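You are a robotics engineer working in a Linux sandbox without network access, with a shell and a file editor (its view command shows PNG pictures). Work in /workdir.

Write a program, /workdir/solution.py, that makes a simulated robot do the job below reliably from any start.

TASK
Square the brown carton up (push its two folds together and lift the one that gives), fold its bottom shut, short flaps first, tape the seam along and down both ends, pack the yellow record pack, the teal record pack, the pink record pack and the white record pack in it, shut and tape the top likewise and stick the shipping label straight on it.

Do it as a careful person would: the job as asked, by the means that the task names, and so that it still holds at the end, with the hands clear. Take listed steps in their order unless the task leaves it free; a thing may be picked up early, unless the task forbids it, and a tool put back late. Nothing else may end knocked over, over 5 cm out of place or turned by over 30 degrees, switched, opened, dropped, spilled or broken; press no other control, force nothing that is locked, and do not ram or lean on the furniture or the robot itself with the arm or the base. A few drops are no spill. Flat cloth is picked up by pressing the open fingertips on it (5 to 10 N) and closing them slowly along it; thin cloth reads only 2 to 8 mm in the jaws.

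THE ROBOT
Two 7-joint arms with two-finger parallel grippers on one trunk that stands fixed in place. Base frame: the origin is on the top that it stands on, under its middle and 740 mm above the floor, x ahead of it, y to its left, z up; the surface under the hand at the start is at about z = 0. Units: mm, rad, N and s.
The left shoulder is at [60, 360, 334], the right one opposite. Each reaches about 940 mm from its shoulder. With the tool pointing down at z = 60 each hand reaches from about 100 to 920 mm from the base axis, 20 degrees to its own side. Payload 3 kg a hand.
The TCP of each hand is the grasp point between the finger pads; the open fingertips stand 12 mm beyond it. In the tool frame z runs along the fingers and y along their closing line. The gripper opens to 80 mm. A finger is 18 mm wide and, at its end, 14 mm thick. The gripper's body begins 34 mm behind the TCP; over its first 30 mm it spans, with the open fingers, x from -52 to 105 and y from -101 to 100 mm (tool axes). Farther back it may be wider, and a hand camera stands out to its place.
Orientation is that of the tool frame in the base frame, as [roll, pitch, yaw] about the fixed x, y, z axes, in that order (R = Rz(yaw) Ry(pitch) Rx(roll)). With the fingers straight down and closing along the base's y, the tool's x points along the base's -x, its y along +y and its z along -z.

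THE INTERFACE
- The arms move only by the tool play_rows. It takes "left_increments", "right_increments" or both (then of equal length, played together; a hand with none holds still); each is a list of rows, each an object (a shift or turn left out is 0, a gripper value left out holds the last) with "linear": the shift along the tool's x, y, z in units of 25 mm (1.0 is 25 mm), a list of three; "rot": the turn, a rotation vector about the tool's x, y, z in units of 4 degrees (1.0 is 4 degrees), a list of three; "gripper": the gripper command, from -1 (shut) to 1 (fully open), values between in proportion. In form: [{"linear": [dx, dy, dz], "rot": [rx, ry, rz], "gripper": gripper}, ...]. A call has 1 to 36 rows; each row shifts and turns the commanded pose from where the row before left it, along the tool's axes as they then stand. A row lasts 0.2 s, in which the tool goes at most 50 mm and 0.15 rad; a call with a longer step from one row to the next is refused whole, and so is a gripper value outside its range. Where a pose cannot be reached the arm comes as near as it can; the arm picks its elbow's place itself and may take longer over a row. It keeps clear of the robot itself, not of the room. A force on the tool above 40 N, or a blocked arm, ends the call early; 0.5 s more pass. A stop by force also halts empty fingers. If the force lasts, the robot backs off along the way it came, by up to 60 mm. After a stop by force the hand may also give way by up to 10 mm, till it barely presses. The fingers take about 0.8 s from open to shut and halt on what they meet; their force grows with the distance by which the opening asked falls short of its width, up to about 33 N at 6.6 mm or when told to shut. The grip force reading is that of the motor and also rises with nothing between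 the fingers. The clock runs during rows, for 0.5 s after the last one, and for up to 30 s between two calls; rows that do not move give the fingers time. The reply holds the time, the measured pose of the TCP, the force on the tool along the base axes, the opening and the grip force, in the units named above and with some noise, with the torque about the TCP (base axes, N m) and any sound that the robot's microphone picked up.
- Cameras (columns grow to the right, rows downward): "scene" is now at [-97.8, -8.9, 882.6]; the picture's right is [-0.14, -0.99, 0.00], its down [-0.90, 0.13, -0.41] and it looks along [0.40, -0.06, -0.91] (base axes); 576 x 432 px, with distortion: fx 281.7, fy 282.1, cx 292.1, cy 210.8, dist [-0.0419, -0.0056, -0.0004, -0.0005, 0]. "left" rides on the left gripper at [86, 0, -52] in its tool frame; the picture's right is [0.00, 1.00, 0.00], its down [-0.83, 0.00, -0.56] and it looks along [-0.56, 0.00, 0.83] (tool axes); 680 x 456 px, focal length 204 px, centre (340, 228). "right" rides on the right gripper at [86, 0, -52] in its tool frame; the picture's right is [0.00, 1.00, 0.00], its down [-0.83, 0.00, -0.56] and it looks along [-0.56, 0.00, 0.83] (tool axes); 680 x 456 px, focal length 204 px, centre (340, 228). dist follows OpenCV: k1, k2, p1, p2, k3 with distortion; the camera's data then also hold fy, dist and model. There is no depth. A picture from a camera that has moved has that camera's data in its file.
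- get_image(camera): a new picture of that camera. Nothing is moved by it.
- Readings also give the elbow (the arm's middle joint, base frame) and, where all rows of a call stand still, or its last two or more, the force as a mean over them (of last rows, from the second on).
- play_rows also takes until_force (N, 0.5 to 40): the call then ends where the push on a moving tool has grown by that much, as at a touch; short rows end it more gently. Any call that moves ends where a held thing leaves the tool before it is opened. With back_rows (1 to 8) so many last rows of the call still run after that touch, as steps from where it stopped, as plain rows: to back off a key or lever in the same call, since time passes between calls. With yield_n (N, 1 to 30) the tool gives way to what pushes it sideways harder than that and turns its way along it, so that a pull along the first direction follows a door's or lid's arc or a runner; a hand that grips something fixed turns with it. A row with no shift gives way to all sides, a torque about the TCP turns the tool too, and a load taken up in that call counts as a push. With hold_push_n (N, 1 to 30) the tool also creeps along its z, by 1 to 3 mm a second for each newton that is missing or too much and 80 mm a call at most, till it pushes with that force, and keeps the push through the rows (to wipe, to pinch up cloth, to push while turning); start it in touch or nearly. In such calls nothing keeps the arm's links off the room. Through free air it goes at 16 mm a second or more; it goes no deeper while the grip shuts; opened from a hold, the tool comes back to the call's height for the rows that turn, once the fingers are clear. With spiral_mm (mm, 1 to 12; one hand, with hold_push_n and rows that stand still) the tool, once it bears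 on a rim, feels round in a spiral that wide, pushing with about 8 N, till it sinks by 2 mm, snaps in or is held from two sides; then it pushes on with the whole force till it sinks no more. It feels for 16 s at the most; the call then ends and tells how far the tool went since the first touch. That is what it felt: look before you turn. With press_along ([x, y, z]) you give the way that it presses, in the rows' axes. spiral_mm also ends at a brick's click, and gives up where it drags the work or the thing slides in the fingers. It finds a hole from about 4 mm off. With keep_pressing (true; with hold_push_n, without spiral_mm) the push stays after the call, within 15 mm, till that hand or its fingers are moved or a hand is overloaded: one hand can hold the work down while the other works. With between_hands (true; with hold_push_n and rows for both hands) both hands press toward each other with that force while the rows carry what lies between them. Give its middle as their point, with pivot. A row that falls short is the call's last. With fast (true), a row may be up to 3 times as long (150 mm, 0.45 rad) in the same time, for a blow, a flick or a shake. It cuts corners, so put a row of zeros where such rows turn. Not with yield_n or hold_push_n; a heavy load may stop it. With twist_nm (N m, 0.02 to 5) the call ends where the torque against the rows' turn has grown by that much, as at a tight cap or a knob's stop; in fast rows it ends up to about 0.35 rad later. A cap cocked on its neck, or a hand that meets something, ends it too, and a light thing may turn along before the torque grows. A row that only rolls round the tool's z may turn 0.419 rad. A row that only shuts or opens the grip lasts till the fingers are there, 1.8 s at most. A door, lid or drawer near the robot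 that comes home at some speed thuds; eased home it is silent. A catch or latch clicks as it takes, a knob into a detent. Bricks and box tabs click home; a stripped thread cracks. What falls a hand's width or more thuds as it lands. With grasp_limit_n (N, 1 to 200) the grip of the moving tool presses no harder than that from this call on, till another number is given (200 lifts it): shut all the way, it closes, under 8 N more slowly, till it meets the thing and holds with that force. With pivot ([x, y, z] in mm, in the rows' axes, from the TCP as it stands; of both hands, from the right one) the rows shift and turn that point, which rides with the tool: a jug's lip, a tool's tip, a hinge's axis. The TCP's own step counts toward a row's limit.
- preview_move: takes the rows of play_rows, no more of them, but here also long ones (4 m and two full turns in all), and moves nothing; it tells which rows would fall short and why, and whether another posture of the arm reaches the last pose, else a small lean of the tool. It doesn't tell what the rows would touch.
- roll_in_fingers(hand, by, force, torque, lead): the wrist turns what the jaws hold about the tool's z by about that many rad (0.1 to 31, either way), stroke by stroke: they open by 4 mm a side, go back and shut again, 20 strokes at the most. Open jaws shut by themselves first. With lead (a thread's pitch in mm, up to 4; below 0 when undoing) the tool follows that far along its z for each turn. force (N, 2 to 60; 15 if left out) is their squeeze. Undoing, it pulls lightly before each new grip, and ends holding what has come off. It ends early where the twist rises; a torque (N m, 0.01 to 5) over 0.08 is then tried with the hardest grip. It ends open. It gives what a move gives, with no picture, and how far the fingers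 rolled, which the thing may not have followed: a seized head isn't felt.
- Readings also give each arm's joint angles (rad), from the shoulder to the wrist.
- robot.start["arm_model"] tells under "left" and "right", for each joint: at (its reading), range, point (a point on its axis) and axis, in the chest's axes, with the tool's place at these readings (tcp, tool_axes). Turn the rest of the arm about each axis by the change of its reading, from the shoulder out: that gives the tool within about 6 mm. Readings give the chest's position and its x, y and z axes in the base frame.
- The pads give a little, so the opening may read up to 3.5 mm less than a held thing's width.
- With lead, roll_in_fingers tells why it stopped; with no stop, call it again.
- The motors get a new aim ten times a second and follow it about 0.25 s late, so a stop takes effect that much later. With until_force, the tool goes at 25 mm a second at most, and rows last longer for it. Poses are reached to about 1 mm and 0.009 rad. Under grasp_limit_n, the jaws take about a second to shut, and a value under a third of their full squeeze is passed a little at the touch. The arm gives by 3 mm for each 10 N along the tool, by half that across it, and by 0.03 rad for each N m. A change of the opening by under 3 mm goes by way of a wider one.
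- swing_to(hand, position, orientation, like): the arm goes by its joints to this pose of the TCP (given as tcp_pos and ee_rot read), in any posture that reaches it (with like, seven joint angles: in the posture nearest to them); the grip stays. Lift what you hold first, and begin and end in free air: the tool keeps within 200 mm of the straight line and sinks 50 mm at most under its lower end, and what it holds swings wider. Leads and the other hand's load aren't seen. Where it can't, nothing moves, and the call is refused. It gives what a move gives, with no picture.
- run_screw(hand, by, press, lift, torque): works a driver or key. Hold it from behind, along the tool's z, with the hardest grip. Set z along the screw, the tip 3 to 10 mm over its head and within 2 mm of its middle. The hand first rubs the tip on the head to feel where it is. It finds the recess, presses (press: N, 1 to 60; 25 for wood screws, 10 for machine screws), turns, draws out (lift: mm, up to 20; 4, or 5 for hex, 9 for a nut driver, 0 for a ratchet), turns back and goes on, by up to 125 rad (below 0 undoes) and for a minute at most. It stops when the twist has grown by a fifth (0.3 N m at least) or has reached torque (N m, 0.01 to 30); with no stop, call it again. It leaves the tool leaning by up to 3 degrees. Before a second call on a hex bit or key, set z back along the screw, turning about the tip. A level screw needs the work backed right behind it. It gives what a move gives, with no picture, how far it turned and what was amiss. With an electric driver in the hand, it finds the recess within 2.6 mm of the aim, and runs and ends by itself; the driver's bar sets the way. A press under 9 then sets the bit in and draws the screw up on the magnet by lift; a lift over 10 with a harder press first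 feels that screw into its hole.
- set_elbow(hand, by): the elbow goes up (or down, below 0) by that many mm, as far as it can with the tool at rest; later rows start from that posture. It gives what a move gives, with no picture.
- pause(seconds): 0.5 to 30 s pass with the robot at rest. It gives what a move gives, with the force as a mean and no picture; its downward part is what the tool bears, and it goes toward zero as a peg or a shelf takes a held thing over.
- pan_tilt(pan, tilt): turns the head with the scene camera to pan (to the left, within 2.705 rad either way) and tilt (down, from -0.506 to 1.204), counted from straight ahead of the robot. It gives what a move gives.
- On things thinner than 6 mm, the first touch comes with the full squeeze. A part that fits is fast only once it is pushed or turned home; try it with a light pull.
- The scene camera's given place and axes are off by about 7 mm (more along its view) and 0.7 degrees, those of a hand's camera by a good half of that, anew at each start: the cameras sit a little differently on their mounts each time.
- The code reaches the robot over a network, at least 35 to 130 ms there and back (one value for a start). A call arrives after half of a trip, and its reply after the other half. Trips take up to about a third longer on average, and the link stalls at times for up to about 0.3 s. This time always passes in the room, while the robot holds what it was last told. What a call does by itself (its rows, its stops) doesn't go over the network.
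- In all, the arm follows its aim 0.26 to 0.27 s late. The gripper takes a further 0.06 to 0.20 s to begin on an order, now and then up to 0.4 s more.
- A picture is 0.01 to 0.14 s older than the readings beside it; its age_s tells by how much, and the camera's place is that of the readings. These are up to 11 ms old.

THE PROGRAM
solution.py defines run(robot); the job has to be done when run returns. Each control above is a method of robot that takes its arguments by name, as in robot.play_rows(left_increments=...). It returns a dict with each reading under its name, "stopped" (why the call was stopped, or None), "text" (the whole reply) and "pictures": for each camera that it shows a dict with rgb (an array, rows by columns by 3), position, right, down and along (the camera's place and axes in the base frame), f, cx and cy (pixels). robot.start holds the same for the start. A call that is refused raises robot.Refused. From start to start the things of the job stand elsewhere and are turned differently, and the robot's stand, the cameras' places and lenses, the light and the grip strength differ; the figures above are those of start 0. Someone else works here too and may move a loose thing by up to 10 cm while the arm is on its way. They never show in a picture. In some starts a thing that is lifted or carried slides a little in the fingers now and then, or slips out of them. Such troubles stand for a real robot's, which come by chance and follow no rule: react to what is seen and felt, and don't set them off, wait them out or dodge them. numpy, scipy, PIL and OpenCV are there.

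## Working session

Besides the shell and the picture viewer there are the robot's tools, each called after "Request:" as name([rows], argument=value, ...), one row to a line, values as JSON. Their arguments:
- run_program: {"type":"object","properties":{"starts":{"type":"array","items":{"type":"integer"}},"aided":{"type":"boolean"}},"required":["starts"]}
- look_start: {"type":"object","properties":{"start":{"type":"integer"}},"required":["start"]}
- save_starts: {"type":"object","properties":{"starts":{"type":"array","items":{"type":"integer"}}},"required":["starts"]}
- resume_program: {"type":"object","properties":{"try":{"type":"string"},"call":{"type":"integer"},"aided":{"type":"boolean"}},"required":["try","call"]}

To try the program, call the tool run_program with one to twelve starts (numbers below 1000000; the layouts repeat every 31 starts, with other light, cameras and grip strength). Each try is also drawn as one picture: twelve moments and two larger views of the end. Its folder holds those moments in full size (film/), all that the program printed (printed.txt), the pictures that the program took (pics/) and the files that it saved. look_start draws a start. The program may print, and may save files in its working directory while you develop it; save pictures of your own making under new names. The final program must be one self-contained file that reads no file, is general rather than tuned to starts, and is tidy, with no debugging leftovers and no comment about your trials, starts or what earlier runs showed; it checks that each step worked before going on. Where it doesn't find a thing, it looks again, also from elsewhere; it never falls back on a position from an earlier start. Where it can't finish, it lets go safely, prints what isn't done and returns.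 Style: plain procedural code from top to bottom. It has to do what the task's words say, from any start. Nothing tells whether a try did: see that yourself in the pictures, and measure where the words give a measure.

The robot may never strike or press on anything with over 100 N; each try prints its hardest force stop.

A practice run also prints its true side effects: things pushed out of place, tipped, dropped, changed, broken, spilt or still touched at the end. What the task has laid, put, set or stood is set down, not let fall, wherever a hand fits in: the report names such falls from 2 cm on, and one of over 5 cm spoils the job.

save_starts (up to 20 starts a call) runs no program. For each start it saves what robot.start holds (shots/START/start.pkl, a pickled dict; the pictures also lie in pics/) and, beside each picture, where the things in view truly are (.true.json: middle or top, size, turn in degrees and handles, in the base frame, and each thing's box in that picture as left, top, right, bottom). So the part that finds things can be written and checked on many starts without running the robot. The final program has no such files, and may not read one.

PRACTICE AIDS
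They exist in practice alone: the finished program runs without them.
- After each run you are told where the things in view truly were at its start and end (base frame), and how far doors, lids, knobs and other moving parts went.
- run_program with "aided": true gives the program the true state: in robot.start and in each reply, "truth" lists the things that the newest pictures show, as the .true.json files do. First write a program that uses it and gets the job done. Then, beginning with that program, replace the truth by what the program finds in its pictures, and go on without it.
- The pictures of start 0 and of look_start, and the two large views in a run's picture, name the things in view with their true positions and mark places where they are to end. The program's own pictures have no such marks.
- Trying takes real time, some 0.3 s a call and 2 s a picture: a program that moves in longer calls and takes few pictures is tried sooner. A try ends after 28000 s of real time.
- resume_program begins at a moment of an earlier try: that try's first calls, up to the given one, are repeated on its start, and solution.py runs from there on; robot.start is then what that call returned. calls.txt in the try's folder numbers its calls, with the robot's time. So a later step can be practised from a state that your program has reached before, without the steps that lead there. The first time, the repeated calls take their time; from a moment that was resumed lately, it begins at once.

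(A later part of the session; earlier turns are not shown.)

```bash
cd /workdir; ls; ls dev; wc -l src/*
```

```text
__pycache__
dev
pics
runs
shots
solution.py
src
start0
_e.py
all.sh
b.sh
blame.py
cg.py
ctx.sh
drop_exp.py
e1.py
ed.py
ev.py
fake.py
fg.py
flip.py
fv.py
gp.py
gun.py
gv.py
hv.py
jumps.py
kin.py
last.sh
lib1.py
lib2.py
lifts.py
lim.py
mk.sh
mkres.py
model.py
mont.py
off.py
off2.py
old
opt1.py
opt2.py
opt3.py
opt4.py
opt5.py
opt6.py
opt7.py
r25.py
rec.py
res.sh
rp.py
s1.py
s2.py
s3.py
s4.py
s5.py
s6.py
s7.py
shares.py
show.py
sv.py
sw.py
swings.txt
t1.py
t2.py
t3.py
t4.py
t5.py
t6.py
tables.json
uv.py
vis.py
why.py
world.py
   289 src/a_base.py
   333 src/b_arm.py
   491 src/c_see.py
    13 src/c_truth.py
  1047 src/d_job.py
    78 src/z_dev.py
  2251 total
```

```bash
cd /workdir; cat src/a_base.py src/b_arm.py
```

```text
"""Squares the carton up, tapes its bottom, packs the four record packs, tapes its top and labels it.

Lengths are in mm and angles in degrees, but joint angles in rad.  A pose is a pair (position, axes),
and a way is a list of poses.
"""
import re
from contextlib import suppress
from functools import lru_cache

import cv2
import numpy as np
from scipy.linalg import block_diag
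from scipy.spatial.transform import Rotation

L, R, SCENE = 'left', 'right', 'scene'
X, Y, Z = np.eye(3)
PACKS = ('yellow', 'teal', 'pink', 'white')

STATE = {}   # the robot, its newest readings and what has been measured
AIM = {}     # hand -> its commanded pose
LOAD = {}    # hand -> balls (x, y, z, radius in the tool frame) round what it carries
PLACES = {}  # name -> the pose in which a loose thing was last seen or left
THINGS = {}  # name -> box round a thing that the arms have to keep clear of
HEARD = []   # sounds that the microphone has picked up


class Trouble(Exception):
    """A step did not work."""


class Unseen(Trouble):
    """A thing does not show in the pictures."""


class Slipped(Trouble):
    """What a hand held has left it."""


# ---------------------------------------------------------------- geometry

def vec(*numbers):
    return np.array(numbers, float)


def unit(v):
    return v / np.linalg.norm(v, axis=-1, keepdims=True)


def length(v):
    return np.linalg.norm(v, axis=-1)


def sin(angle):
    return np.sin(np.radians(angle))


def cos(angle):
    return np.cos(np.radians(angle))


def rot(axis, angle):
    return Rotation.from_rotvec(np.multiply.outer(np.radians(angle), axis)).as_matrix()


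def azimuth(v):
    return np.degrees(np.arctan2(v[1], v[0]))


def wrapped(angle, period=360):
    return (angle + period / 2) % period - period / 2


def frame(z, x):
    """Axes with this z, and with x as near to the given one as it can be."""
    z = unit(z)
    x = unit(x - z * (x @ z))
    return np.column_stack([x, np.cross(z, x), z])


def leaning(out, lean, camera):
    """Tool axes with the fingers down, the wrist leant toward out and the hand camera on the given side."""
    return frame(-Z * cos(lean) - out * sin(lean), camera)


def touching(point, normal, axes, opening=0):
    """The pose in which the fingertips, centred on the point, just touch the plane through it."""
    depth = 9 * abs(normal @ axes[:, 0]) + (opening / 2 + 14) * abs(normal @ axes[:, 1])
    return point - 12 * axes[:, 2] + depth * normal, axes


def viewing(eye, target, up):
    """The pose that puts the hand camera at eye, looking at the target."""
    view = frame(target - eye, up)
    axes = view @ rot(Y, 34.3)
    return eye - axes @ vec(86, 0, -52), axes


def holding(origin, axes, grip):
    """The grip, which is a pose in the frame of a thing, in the base frame."""
    return origin + axes @ grip[0], axes @ grip[1]


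def box(centre, size, axes=np.eye(3)):
    return dict(centre=vec(*centre), half=vec(*size) / 2, axes=axes)


def gap(centres, radii, block):
    """Distances from balls to a box."""
    d = np.abs((centres - block['centre']) @ block['axes']) - block['half']
    return length(np.maximum(d, 0)) + np.minimum(d.max(-1), 0) - radii


def apart(centres, radii, centres2, radii2):
    """The least distance between two sets of balls."""
    return (length(centres[..., :, None, :] - centres2[..., None, :, :]) - radii[:, None] - radii2).min((-1, -2))


def between(a, b, count):
    """So many poses, evenly spaced after a and ending with b."""
    turn = Rotation.from_matrix(a[1].T @ b[1]).as_rotvec()
    shares = np.arange(1, count + 1)[:, None] / count
    return list(zip(a[0] + shares * (b[0] - a[0]), a[1] @ Rotation.from_rotvec(shares * turn).as_matrix()))


def steps(a, b, stride, turn):
    """How many steps of at most stride mm and turn rad lead from pose a to pose b."""
    need = max(length(b[0] - a[0]) / stride, Rotation.from_matrix(a[1].T @ b[1]).magnitude() / turn)
    return max(1, int(np.ceil(need - 1e-6)))


def in_step(ways, stride=24, turn=0.11):
    """The hands' ways cut into short steps that they take together."""
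    fine = {hand: way[:1] for hand, way in ways.items()}
    for poses in list(zip(*ways.values()))[1:]:
        count = max(steps(fine[hand][-1], pose, stride, turn) for hand, pose in zip(ways, poses))
        for hand, pose in zip(ways, poses):
            fine[hand] += between(fine[hand][-1], pose, count)
    return fine


def both(poses):
    """A way for each hand, from a list of {hand: pose}."""
    return {hand: [pose[hand] for pose in poses] for hand in (L, R)}


def script(moves):
    """One way for each hand from a row of moves; a hand that a move leaves out holds still."""
    ways = {L: [], R: []}
    for move in moves:
        count = len(next(iter(move.values())))
        for hand in ways:
            ways[hand] += move.get(hand, ways[hand][-1:] * count)
    return ways


# ---------------------------------------------------------------- readings and straight moves

def other(hand):
    return L if hand == R else R


def measured(hand):
    now = STATE['readings']
    return vec(*now[hand + '_tcp_pos']), Rotation.from_euler('xyz', now[hand + '_ee_rot']).as_matrix()


def force(hand):
    now = STATE['readings']
    return vec(*now.get(hand + '_mean force', now[hand + '_ft_force']))


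def width(hand):
    return STATE['readings'][hand + '_width']


def joints(hand):
    return vec(*STATE['readings'][hand + '_joint angles'])


def command(name, **arguments):
    """Calls a control that moves the robot, and tells why it was stopped ('' if it was not)."""
    reply = STATE['readings'] = getattr(STATE['robot'], name)(**arguments)
    HEARD.extend(re.findall(r'\w+', reply.get('heard') or ''))
    stopped = reply['stopped'] or ''
    if stopped:
        AIM.update({hand: measured(hand) for hand in (L, R)})
    if LOAD and 'left the tool' in stopped:
        STATE.pop('held', None)
        LOAD.clear()
        raise Slipped('it slipped out of the fingers')
    return stopped


def rows(way, opening):
    result = []
    for (p, axes), (p2, axes2) in zip(way, way[1:]):
        turn = np.degrees(Rotation.from_matrix(axes.T @ axes2).as_rotvec())
        result.append({'linear': ((p2 - p) @ axes / 25).tolist(), 'rot': (turn / 4).tolist()})
        if opening is not None:
            result[-1]['gripper'] = opening / 40 - 1
    return result


def play(ways, grips=None, stride=45, turn=0.14, rest=0, retries=0, **options):
    """Moves the hands together along their ways, and then holds still for rest rows.

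    After a stop by force it creeps on past that place, so many times.
    """
    ways = in_step({hand: [AIM[hand]] + way + way[-1:] * rest for hand, way in ways.items()}, stride, turn)
    count = len(next(iter(ways.values())))
    for first in range(0, count - 1, 36):
        before = dict(AIM)
        part = {hand: way[first:first + 37] for hand, way in ways.items()}
        increments = {hand + '_increments': rows(way, (grips or {}).get(hand)) for hand, way in part.items()}
        stopped = command('play_rows', **increments, **options)
        if stopped and retries:
            row = re.search(r'row (\d+)', stopped)
            onward = min(first + (int(row[1]) - 1 if row else 36), count - 1)
            remaining = {hand: ways.get(hand, [before[hand]] * count)[onward:] for hand in (L, R)}
            play({hand: way[:3] for hand, way in remaining.items()}, grips, 1.5, turn, 0, retries - 1)
            return play({hand: way[3:] or way[-1:] for hand, way in remaining.items()},
                        grips, stride, turn, rest, retries - 1)
        if stopped:
            raise Trouble(stopped)
        for hand, way in part.items():
            AIM[hand] = (measured(hand)[0], way[-1][1]) if 'hold_push_n' in options else way[-1]
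        for hand, way in part.items():
            if any(key.startswith(hand + ' hand out of reach') for key in STATE['readings']):
                AIM[hand] = measured(hand)
                if steps(AIM[hand], way[-1], 12, 0.08) > 1:
                    raise Trouble('a pose is out of reach')


def go(hand, *poses, grip=None, **options):
    play({hand: list(poses) or [AIM[hand]]}, {hand: grip}, **options)


def moved(pose, shift):
    return pose[0] + shift, pose[1]


def shift(hand, by, **options):
    go(hand, moved(AIM[hand], by), **options)


def feel(shifts, newtons, stride=1.5):
    """Shifts the hands slowly until they meet something, and tells whether they did."""
    start = dict(AIM)
    ways = in_step({hand: [start[hand], moved(start[hand], by)] for hand, by in shifts.items()}, stride)
    stopped = command('play_rows', until_force=newtons,
                      **{hand + '_increments': rows(way, None) for hand, way in ways.items()})
    for hand, by in shifts.items():
        if not stopped:
            AIM[hand] = ways[hand][-1]
        elif "row's line" in stopped:
            AIM[hand] = moved(start[hand], unit(by) * ((measured(hand)[0] - start[hand][0]) @ unit(by)))
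    return bool(stopped)


def bear_down(hand, newtons, weight=0):
    """Raises or lowers the hand till it presses down with about that force, and tells by how much it did."""
    start = AIM[hand][0]
    for leeway in np.linspace(1.5, 3.5, 9):
        excess = force(hand)[2] + weight - newtons
        if abs(excess) < leeway:
            return AIM[hand][0] - start
        shift(hand, Z * np.clip(excess / 3, -2.5, 2.5), stride=1.3, rest=3, retries=1)
    raise Trouble('the carton is not where the hand should press on it')


def slide(hand, pose, newtons, stride):
    """Slides the fingertips, pressed down with that force, to the pose's place on what they touch."""
    for _ in range(4):
        height = AIM[hand][0][2] + (AIM[hand][1] - pose[1])[2] @ vec(9 * np.sign(-pose[1][2, 0]), 0, 12)
        try:
            return go(hand, (vec(*pose[0][:2], height), pose[1]), stride=stride, turn=0.05, rest=2,
                      hold_push_n=newtons, press_along=unit(-(AIM[hand][1] + pose[1])[2]).tolist())
        except Trouble:
            continue
    raise Trouble('the fingertips do not slide on')


def settle(*hands):
    """Takes out what is left between the commanded poses and the measured ones."""
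    ways = {hand: [AIM[hand]] for hand in hands}
    AIM.update({hand: measured(hand) for hand in hands})
    play(ways)


# ---------------------------------------------------------------- the arms: postures and swings

LOWEST = vec(-2.862, -1.728, -2.862, 0.105, -2.862, -0.576, -3.648)
HIGHEST = vec(2.862, 1.728, 2.862, 3.037, 2.862, 3.124, 2.077)
EASY = vec(0, 0, 0, 2.3, 0, 1.2, -0.8)
ASIDE = {L: vec(-2.1, 0.25, 0.7, 1.9, -0.2, 1.1, -0.6), R: vec(0.15, -0.3, -1.6, 2.1, -0.3, 1.1, -0.6)}
SHOULDER = {L: vec(60, 360, 334), R: vec(60, -360, 334)}
FOOT = {hand: box((-40, SHOULDER[hand][1], 15), (220, 190, 30)) for hand in (L, R)}
SIGN = {L: -1, R: 1}
UPPER_ARM, FOREARM, WRIST = vec(82.5, 0, 316), vec(-82.5, 0, 384), vec(-88, 0, 207)
FIXED = [box((0, 0, 450), (50, 50, 900)), box((0, 0, 25), (110, 110, 50)), box((0, 0, 75), (190, 46, 30)),
         box((300, -150, -20), (900, 1600, 40))]  # the head's post, its foot, its bracket and the table


def ball_rows(*strings):
    """Balls (link, x, y, z, radius) from strings of them (link, first centre, last centre, radius, count)."""
    return np.array([(link, *centre, radius) for link, first, last, radius, count in strings
                     for centre in np.linspace(first, last, count)])


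BODY = ball_rows(
    (6, (0, 47, 3), (0, 56, -30), 9, 3), (6, (0, -47, 3), (0, -56, -30), 9, 3),
    (6, (0, -82, -54), (0, 82, -54), 21, 7), (6, (0, -80, -90), (0, 80, -90), 22, 5), (6, (0, 0, -85), 0, 32, 1),
    (6, (-36, 0, -65), 0, 21, 1), (6, (93, 0, -66), 0, 20, 1), (6, (60, 0, -87), 0, 8, 1),
    (6, (-45, 45, -138), 0, 24, 1), (6, (0, 0, -135), (0, 0, -255), 46, 4),
    (4, (0, -5, 0), (0, 75, 0), 50, 3), (4, (0, 85, -50), (0, 60, -160), 32, 3),
    (4, (0, 0, -200), (0, 0, -310), 56, 3), (3, (0, -55, 0), (0, 55, 0), 58, 3),
    (2, (0, 0, 250), (0, 0, 90), 58, 3), (0, (0, -65, 0), (0, 65, 0), 60, 3), (0, (0, 0, -100), (0, 0, -300), 62, 4))
AT_PALM, AT_WRIST, AT_FOREARM, AT_UPPER_ARM, AT_SHOULDER, AT_BASE = 6, 27, 30, 39, 42, 45  # where parts begin in BODY


def about_z(angle):
    c, s, o = np.cos(angle), np.sin(angle), np.zeros_like(angle)
    return np.stack([c, -s, o, s, c, o, o, o, o + 1], -1).reshape(np.shape(angle) + (3, 3))


def about_y(angle):
    c, s, o = np.cos(angle), np.sin(angle), np.zeros_like(angle)
    return np.stack([c, o, s, o, o + 1, o, -s, o, c], -1).reshape(np.shape(angle) + (3, 3))


def links(hand, q):
    """Origins and axes of the seven links in the postures q; the last link is the tool."""
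    axes = [np.eye(3)]
    for k in range(7):
        axes.append(axes[-1] @ (about_y(q[..., k]) if k % 2 else about_z(SIGN[hand] * q[..., k])))
    elbow = SHOULDER[hand] + axes[3] @ UPPER_ARM
    wrist = elbow + axes[4] @ FOREARM
    shoulder = np.broadcast_to(SHOULDER[hand], elbow.shape)
    origins = [shoulder, shoulder, shoulder, elbow, wrist, wrist, wrist + axes[6] @ WRIST]
    return np.stack(origins, -2), np.stack(axes[1:], -3)


def tool(hand, q):
    origins, axes = links(hand, q)
    return origins[..., 6, :], axes[..., 6, :, :]


def balls(hand, q, body=BODY):
    origins, axes = links(hand, q)
    k = body[:, 0].astype(int)
    return origins[..., k, :] + (axes[..., k, :, :] @ body[:, 1:4, None])[..., 0], body[:, 4]


def opened(opening):
    """The arm's balls with the fingers opened so wide."""
    body = BODY.copy()
    body[:AT_PALM, 2] -= np.sign(body[:AT_PALM, 2]) * (40 - opening / 2)
    return body


def postures(hand, pose):
    """Postures, all somewhat different, that put the tool in this pose."""
    q7 = np.linspace(LOWEST[6], HIGHEST[6], 230)
    flange = pose[1] @ about_z(-SIGN[hand] * q7)
    back = np.einsum('nji,nj->ni', flange, SHOULDER[hand] - pose[0] + flange @ WRIST)
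    a, b = length(UPPER_ARM), length(FOREARM)
    found = []
    with np.errstate(invalid='ignore'):
        q4 = np.arccos((length(back) ** 2 - a * a - b * b) / (2 * a * b)) + np.arccos(UPPER_ARM @ FOREARM / (a * b))
        folded = -FOREARM - about_y(-q4) @ UPPER_ARM
        for wrist_side in (1, -1):
            q6 = wrist_side * np.arccos(folded[:, 2] / length(back[:, ::2])) - np.arctan2(back[:, 0], back[:, 2])
            q6 = wrapped(q6 - 1.3, 2 * np.pi) + 1.3
            turned = np.einsum('nij,nj->ni', about_y(q6), back)
            q5 = wrapped(np.arctan2(0, folded[:, 0]) - np.arctan2(turned[:, 1], turned[:, 0]), 2 * np.pi)
            upper = flange @ about_y(-q6) @ about_z(-q5) @ about_y(-q4)
            for side in (1, -1):
                q1 = np.arctan2(side * upper[:, 1, 2], side * upper[:, 0, 2])
                q2 = side * np.arccos(np.clip(upper[:, 2, 2], -1, 1))
                q3 = np.arctan2(side * upper[:, 2, 1], -side * upper[:, 2, 0])
                found.append(np.stack([SIGN[hand] * q1, q2, SIGN[hand] * q3, q4, SIGN[hand] * q5, q6, q7], 1))
    found = np.vstack(found)
    kept = np.empty((0, 7))
    for q in found[((found > LOWEST + 0.02) & (found < HIGHEST - 0.02)).all(1)]:
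        if (np.abs(kept - q).max(1) > 0.12).all():
            kept = np.vstack([kept, q])
    return kept


def trace(hand, starts, way):
    """The postures (step, start, joint) through which the arm follows the way, moving its joints the least."""
    result = [np.atleast_2d(starts)]
    for p, wanted in in_step({hand: way}, 25, 0.12)[hand][1:]:
        q = result[-1]
        for _ in range(3):
            origins, axes = links(hand, q)
            spins = np.where(np.arange(7)[:, None] % 2, axes[..., 1], SIGN[hand] * axes[..., 2])
            jacobian = np.concatenate([np.cross(spins, origins[:, 6:] - origins) / 1000, spins], -1)
            error = np.hstack([(p - origins[:, 6]) / 1000, np.cross(axes[:, 6], wanted, axis=-2).sum(-1) / 2])
            normal = jacobian.swapaxes(1, 2) @ jacobian + 1e-5 * np.eye(6)
            q = q + (jacobian @ np.linalg.solve(normal, error[..., None]))[..., 0]
        result.append(q)
    return np.array(result)


def room():
    return FIXED + list(THINGS.values())


def strain(hand, traced, work=(), alone=False):
    """For each start of a trace, how near it comes to joint limits and to things (1 is about touching).

    The hand and wrist may enter the boxes in work.  If alone, the other arm counts only with its base.
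    """
    slack = np.minimum(traced - LOWEST, HIGHEST - traced).min((0, 2)).clip(-1)
    slack[np.abs(np.diff(traced, axis=0, prepend=traced[:1])).max((0, 2)) > 0.5] = -1
    beside = slack.clip(-0.2) + np.abs(traced[0] - traced[0, :, None]).max(-1)  # the arm may take a neighbour's course
    slack = np.minimum(slack, beside.min(1))
    c, r = balls(hand, traced)
    c2, r2 = balls(other(hand), joints(other(hand)), BODY[AT_BASE if alone else AT_PALM:])

    def nearest(first, last, blocks):
        return [gap(c[..., first:last, :], r[first:last], block).min((0, 2)) for block in blocks]

    def from_mate(first, last):
        return [apart(c[..., first:last, :], r[first:last], c2, r2).min(0)]

    palm = np.min(nearest(AT_PALM, AT_WRIST, room()) + from_mate(AT_PALM, AT_WRIST), 0)
    arm = np.min(nearest(AT_WRIST, AT_BASE, room()) + from_mate(AT_WRIST, AT_BASE)
                 + nearest(AT_FOREARM + 3, AT_BASE, work), 0)
    own = apart(c[..., :AT_FOREARM, :], r[:AT_FOREARM], c[..., AT_UPPER_ARM:, :], r[AT_UPPER_ARM:]).min(0)
    inward = (SIGN[hand] * (links(hand, traced)[0][..., 3, 1] - SHOULDER[hand][1])).max(0)
    stretch = 0.55 - traced[..., 3].min(0).clip(0)
    return (np.exp(-palm / 3) + np.exp(-slack / 0.04) + np.exp(-arm / 12) + np.exp(-own / 12) + np.exp(stretch / 0.08)
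            + ((inward - 60).clip(0) / 400) ** 2 + 0.03 * length(traced[0] - EASY))


def ranked(hand, way, work=(), alone=False):
    """(strain, posture) for the postures in which the way can be begun, the best one first."""
    starts = postures(hand, way[0])
    if not len(starts):
        return [(np.inf, None)]
    costs = strain(hand, trace(hand, starts, way), work, alone)
    costs += (0.1 if hand in LOAD else 0.02) * length(starts - joints(hand))
    slant = np.abs(starts[:, 1])  # with the upper arm upright or low, a swing leaves the posture to chance
    costs += 0.2 * (slant < 0.15) + 0.1 * (slant - 0.9).clip(0)
    return [(costs[k], starts[k]) for k in np.argsort(costs)]


def clearance(hand, q, blocks):
    """How much room the arm and its load have in the postures q."""
    load = np.insert(LOAD.get(hand, np.empty((0, 4))), 0, 6, axis=1)
    c, r = balls(hand, q, np.vstack([load, BODY]))
    near, far, end = (len(load) + k for k in (AT_FOREARM, AT_UPPER_ARM, AT_SHOULDER))
    gaps = [gap(c[..., :end, :], r[:end], block).min(-1) for block in blocks]
    gaps.append(apart(c[..., :end, :], r[:end], *balls(other(hand), joints(other(hand)))) - 30)
    gaps.append(apart(c[..., :near, :], r[:near], c[..., far:, :], r[far:]) - 15)
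    return np.min(gaps + [100 * q[..., 3] - 40], 0)


def load_place(hand, q):
    p, axes = tool(hand, q)
    return p + axes @ LOAD.get(hand, np.zeros((1, 4)))[:, :3].mean(0)


def detour(hand, before, tries, after, blocks, beeline):
    """For each of the postures tried, how bad it is to pass through it between two others.

    A load might fall, so its way should be short, low and near the beeline.  A swing may miss an awkward posture.
    """
    p = load_place(hand, np.vstack([np.linspace(before, tries, 5), np.linspace(tries, after, 5)]))
    way = (length(np.diff(p, axis=0)) * (1 + p[1:, :, 2] / 300)).sum(0)
    astray = (length((p[:, :, None] - beeline)[..., :2]).min(-1) ** 2).mean(0) / 10
    awkward = ((0.45 - np.minimum(tries - LOWEST, HIGHEST - tries)).clip(0) ** 2).sum(1) * 10
    awkward += (np.abs(tries[:, 1]) - 0.7).clip(0) + np.exp(-clearance(hand, tries, blocks) / 40)
    return ((way + astray if hand in LOAD else 0.4 * way) + 500 * awkward
            + 80 * (length(tries - before) ** 2 + length(tries - after) ** 2))


def route(hand, goal, blocks, seed):
    """Postures from the present one to the goal, with free straight moves of the joints between them."""
    start = joints(hand)
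    ends = clearance(hand, np.array([start, goal]), blocks) - 3
    beeline = np.linspace(load_place(hand, start), load_place(hand, goal), 20)
    random = np.random.default_rng(seed)

    def reach(a, b):
        q = np.linspace(a, b, int(np.abs(b - a).max() / 0.07) + 2)
        need = np.minimum(ends[0] + 25 * length(q - start), ends[1] + 25 * length(q - goal)).clip(max=35)
        for k in range(0, len(q), 12):
            tight = clearance(hand, q[k:k + 12], blocks) < need[k:k + 12]
            if tight.any():
                return q[:k + np.argmax(tight)], False
        return q, True

    def shortened(path):
        short = [start]
        while len(path) > 1:
            path = path[next(k for k in range(len(path) - 1, 0, -1) if k == 1 or reach(path[0], path[k])[1]):]
            short.append(path[0])
        return short

    def grow(tree, q):
        branch = min(tree, key=lambda path: np.sum((path[-1] - q) ** 2))
        free, arrived = reach(branch[-1], q)
        tree += [branch + [k] for k in (free if arrived else free[:-2])[:0:-8][::-1]]
        return arrived

    def eased(path):
        path = [start] + [q for a, b in zip(path, path[1:])
                          for q in np.linspace(a, b, int(length(b - a) / 1.6) + 2)[1:]]
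        for scatter in np.linspace(0.25, 0.05, 16 if hand in LOAD else 6):
            for k in range(1, len(path) - 1):
                before, now, after = path[k - 1:k + 2]
                tries = np.vstack([now, random.normal(now, scatter, (80, 7))])
                best = np.argsort(detour(hand, before, tries, after, blocks, beeline))[:5]
                path[k] = next((tries[n] for n in best
                                if n == 0 or reach(tries[n], before)[1] and reach(tries[n], after)[1]), now)
        return path

    if reach(start, goal)[1]:
        return eased([start, goal])
    trees, found = [[[start]], [[goal]]], []
    for k in range(500):
        scatter = random.normal(0, min(0.3 + k / 60, 1.1), 7)
        grow(trees[k % 2], np.clip(start + (goal - start) * random.uniform() + scatter, LOWEST + 0.2, HIGHEST - 0.2))
        if grow(trees[1 - k % 2], trees[k % 2][-1][-1]):
            found.append(shortened(trees[0][-1] + trees[1][-1][-2::-1]))
            trees = [[[start]], [[goal]]]
        if found and k + 10 * len(found) > 50:
            break
    if not found:
        raise Trouble('there is no free way for the %s arm' % hand)
    return eased(min(found, key=lambda path: length(np.diff(path, axis=0)).sum()))


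def legs(hand, a, b):
    """The move from posture a to b, cut into swings in which the tool keeps near to a straight line."""
    p = tool(hand, np.linspace(a, b, 20))[0]
    if length(p - np.linspace(p[0], p[-1], 20)).max() < 160 and p[:, 2].min() > min(p[0, 2], p[-1, 2]) - 35:
        return [b]
    return legs(hand, a, (a + b) / 2) + legs(hand, (a + b) / 2, b)


def swing(hand, q, blocks, halvings=2):
    """Swings the arm into a posture and tells whether it got there.  A refused swing is halved, or done by rows."""
    pose = tool(hand, q)
    try:
        stopped = command('swing_to', hand=hand, position=pose[0].tolist(), like=q.tolist(),
                          orientation=Rotation.from_matrix(pose[1]).as_euler('xyz').tolist())
    except STATE['robot'].Refused:
        way = list(zip(*tool(hand, np.linspace(joints(hand), q, 6))))
        traced = trace(hand, joints(hand), way)[:, 0]
        free = clearance(hand, traced, blocks)
        within = np.all((traced > LOWEST + 0.02) & (traced < HIGHEST - 0.02))
        if not (within and np.abs(traced[-1] - q).max() < 0.25 and free.min() > min(25, free[0] - 5, free[-1] - 5)):
            halves = (joints(hand) + q) / 2, q
            return halvings > 0 and all(swing(hand, half, blocks, halvings - 1) for half in halves)
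        go(hand, *way[1:], stride=30, turn=0.1)
    else:
        if stopped:
            raise Trouble(stopped)
        AIM[hand] = pose if steps(pose, measured(hand), 6, 0.04) == 1 else measured(hand)
    return np.abs(joints(hand) - q).max() < 0.3


def travel(hand, goal, work=()):
    """Takes the arm to a posture, round everything that is in the way."""
    blocks = room() + list(work)
    if np.abs(joints(hand) - goal).max() < 0.02:
        return
    for seed in range(3):
        path = route(hand, goal, blocks, seed)
        if all(swing(hand, q, blocks) for a, b in zip(path, path[1:]) for q in legs(hand, a, b)):
            return
    raise Trouble('the %s arm does not get into its posture' % hand)


def take_best(options, work):
    """Travels to the best of the options (strain, {hand: posture}, result) that can be reached; gives its result."""
    failed = []
    for cost, goals, result in sorted(options, key=lambda option: option[0]):
        if cost > 4 or len(failed) > 2:
            break
        if any(np.abs(goals[hand] - q).max() < 0.6 for hand, q in failed):
            continue
        try:
            for hand in sorted(goals, key=lambda hand: clearance(hand, goals[hand], []) < 10):
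                travel(hand, goals[hand], work)
            return result
        except Slipped:
            raise
        except Trouble:
            failed.append((hand, goals[hand]))
    raise Trouble('no posture of the arms reaches there')


def hop(hand, *ways, work=(), alone=False):
    """Takes the arm to the beginning of the way that it can follow best, and tells which one that is."""
    return take_best([(cost, {hand: q}, k) for k, way in enumerate(ways)
                      for cost, q in ranked(hand, way, work, alone)], work)


def hop_both(ways, work=()):
    """Takes both arms to the beginnings of their ways, in postures in which they keep clear of each other."""
    ways = in_step(ways)
    starts, costs, bodies = {}, {}, {}
    for hand in (L, R):
        good = ranked(hand, ways[hand], work, alone=True)
        if good[0][1] is None:
            raise Trouble('the %s arm does not reach there' % hand)
        good = good[:max(4, sum(cost < good[0][0] + 0.3 for cost, _ in good))]
        costs[hand], starts[hand] = zip(*good[::len(good) // 20 + 1])
        bodies[hand] = balls(hand, trace(hand, np.array(starts[hand]), ways[hand])[::2], BODY[AT_PALM:AT_SHOULDER])
    options = []
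    for a, left in enumerate(starts[L]):
        gaps = apart(bodies[L][0][:, a, None], bodies[L][1], *bodies[R]).min(0)
        options += [(costs[L][a] + costs[R][b] + np.exp(-gaps[b] / 10), {L: left, R: right}, None)
                    for b, right in enumerate(starts[R])]
    take_best(options, work)
```

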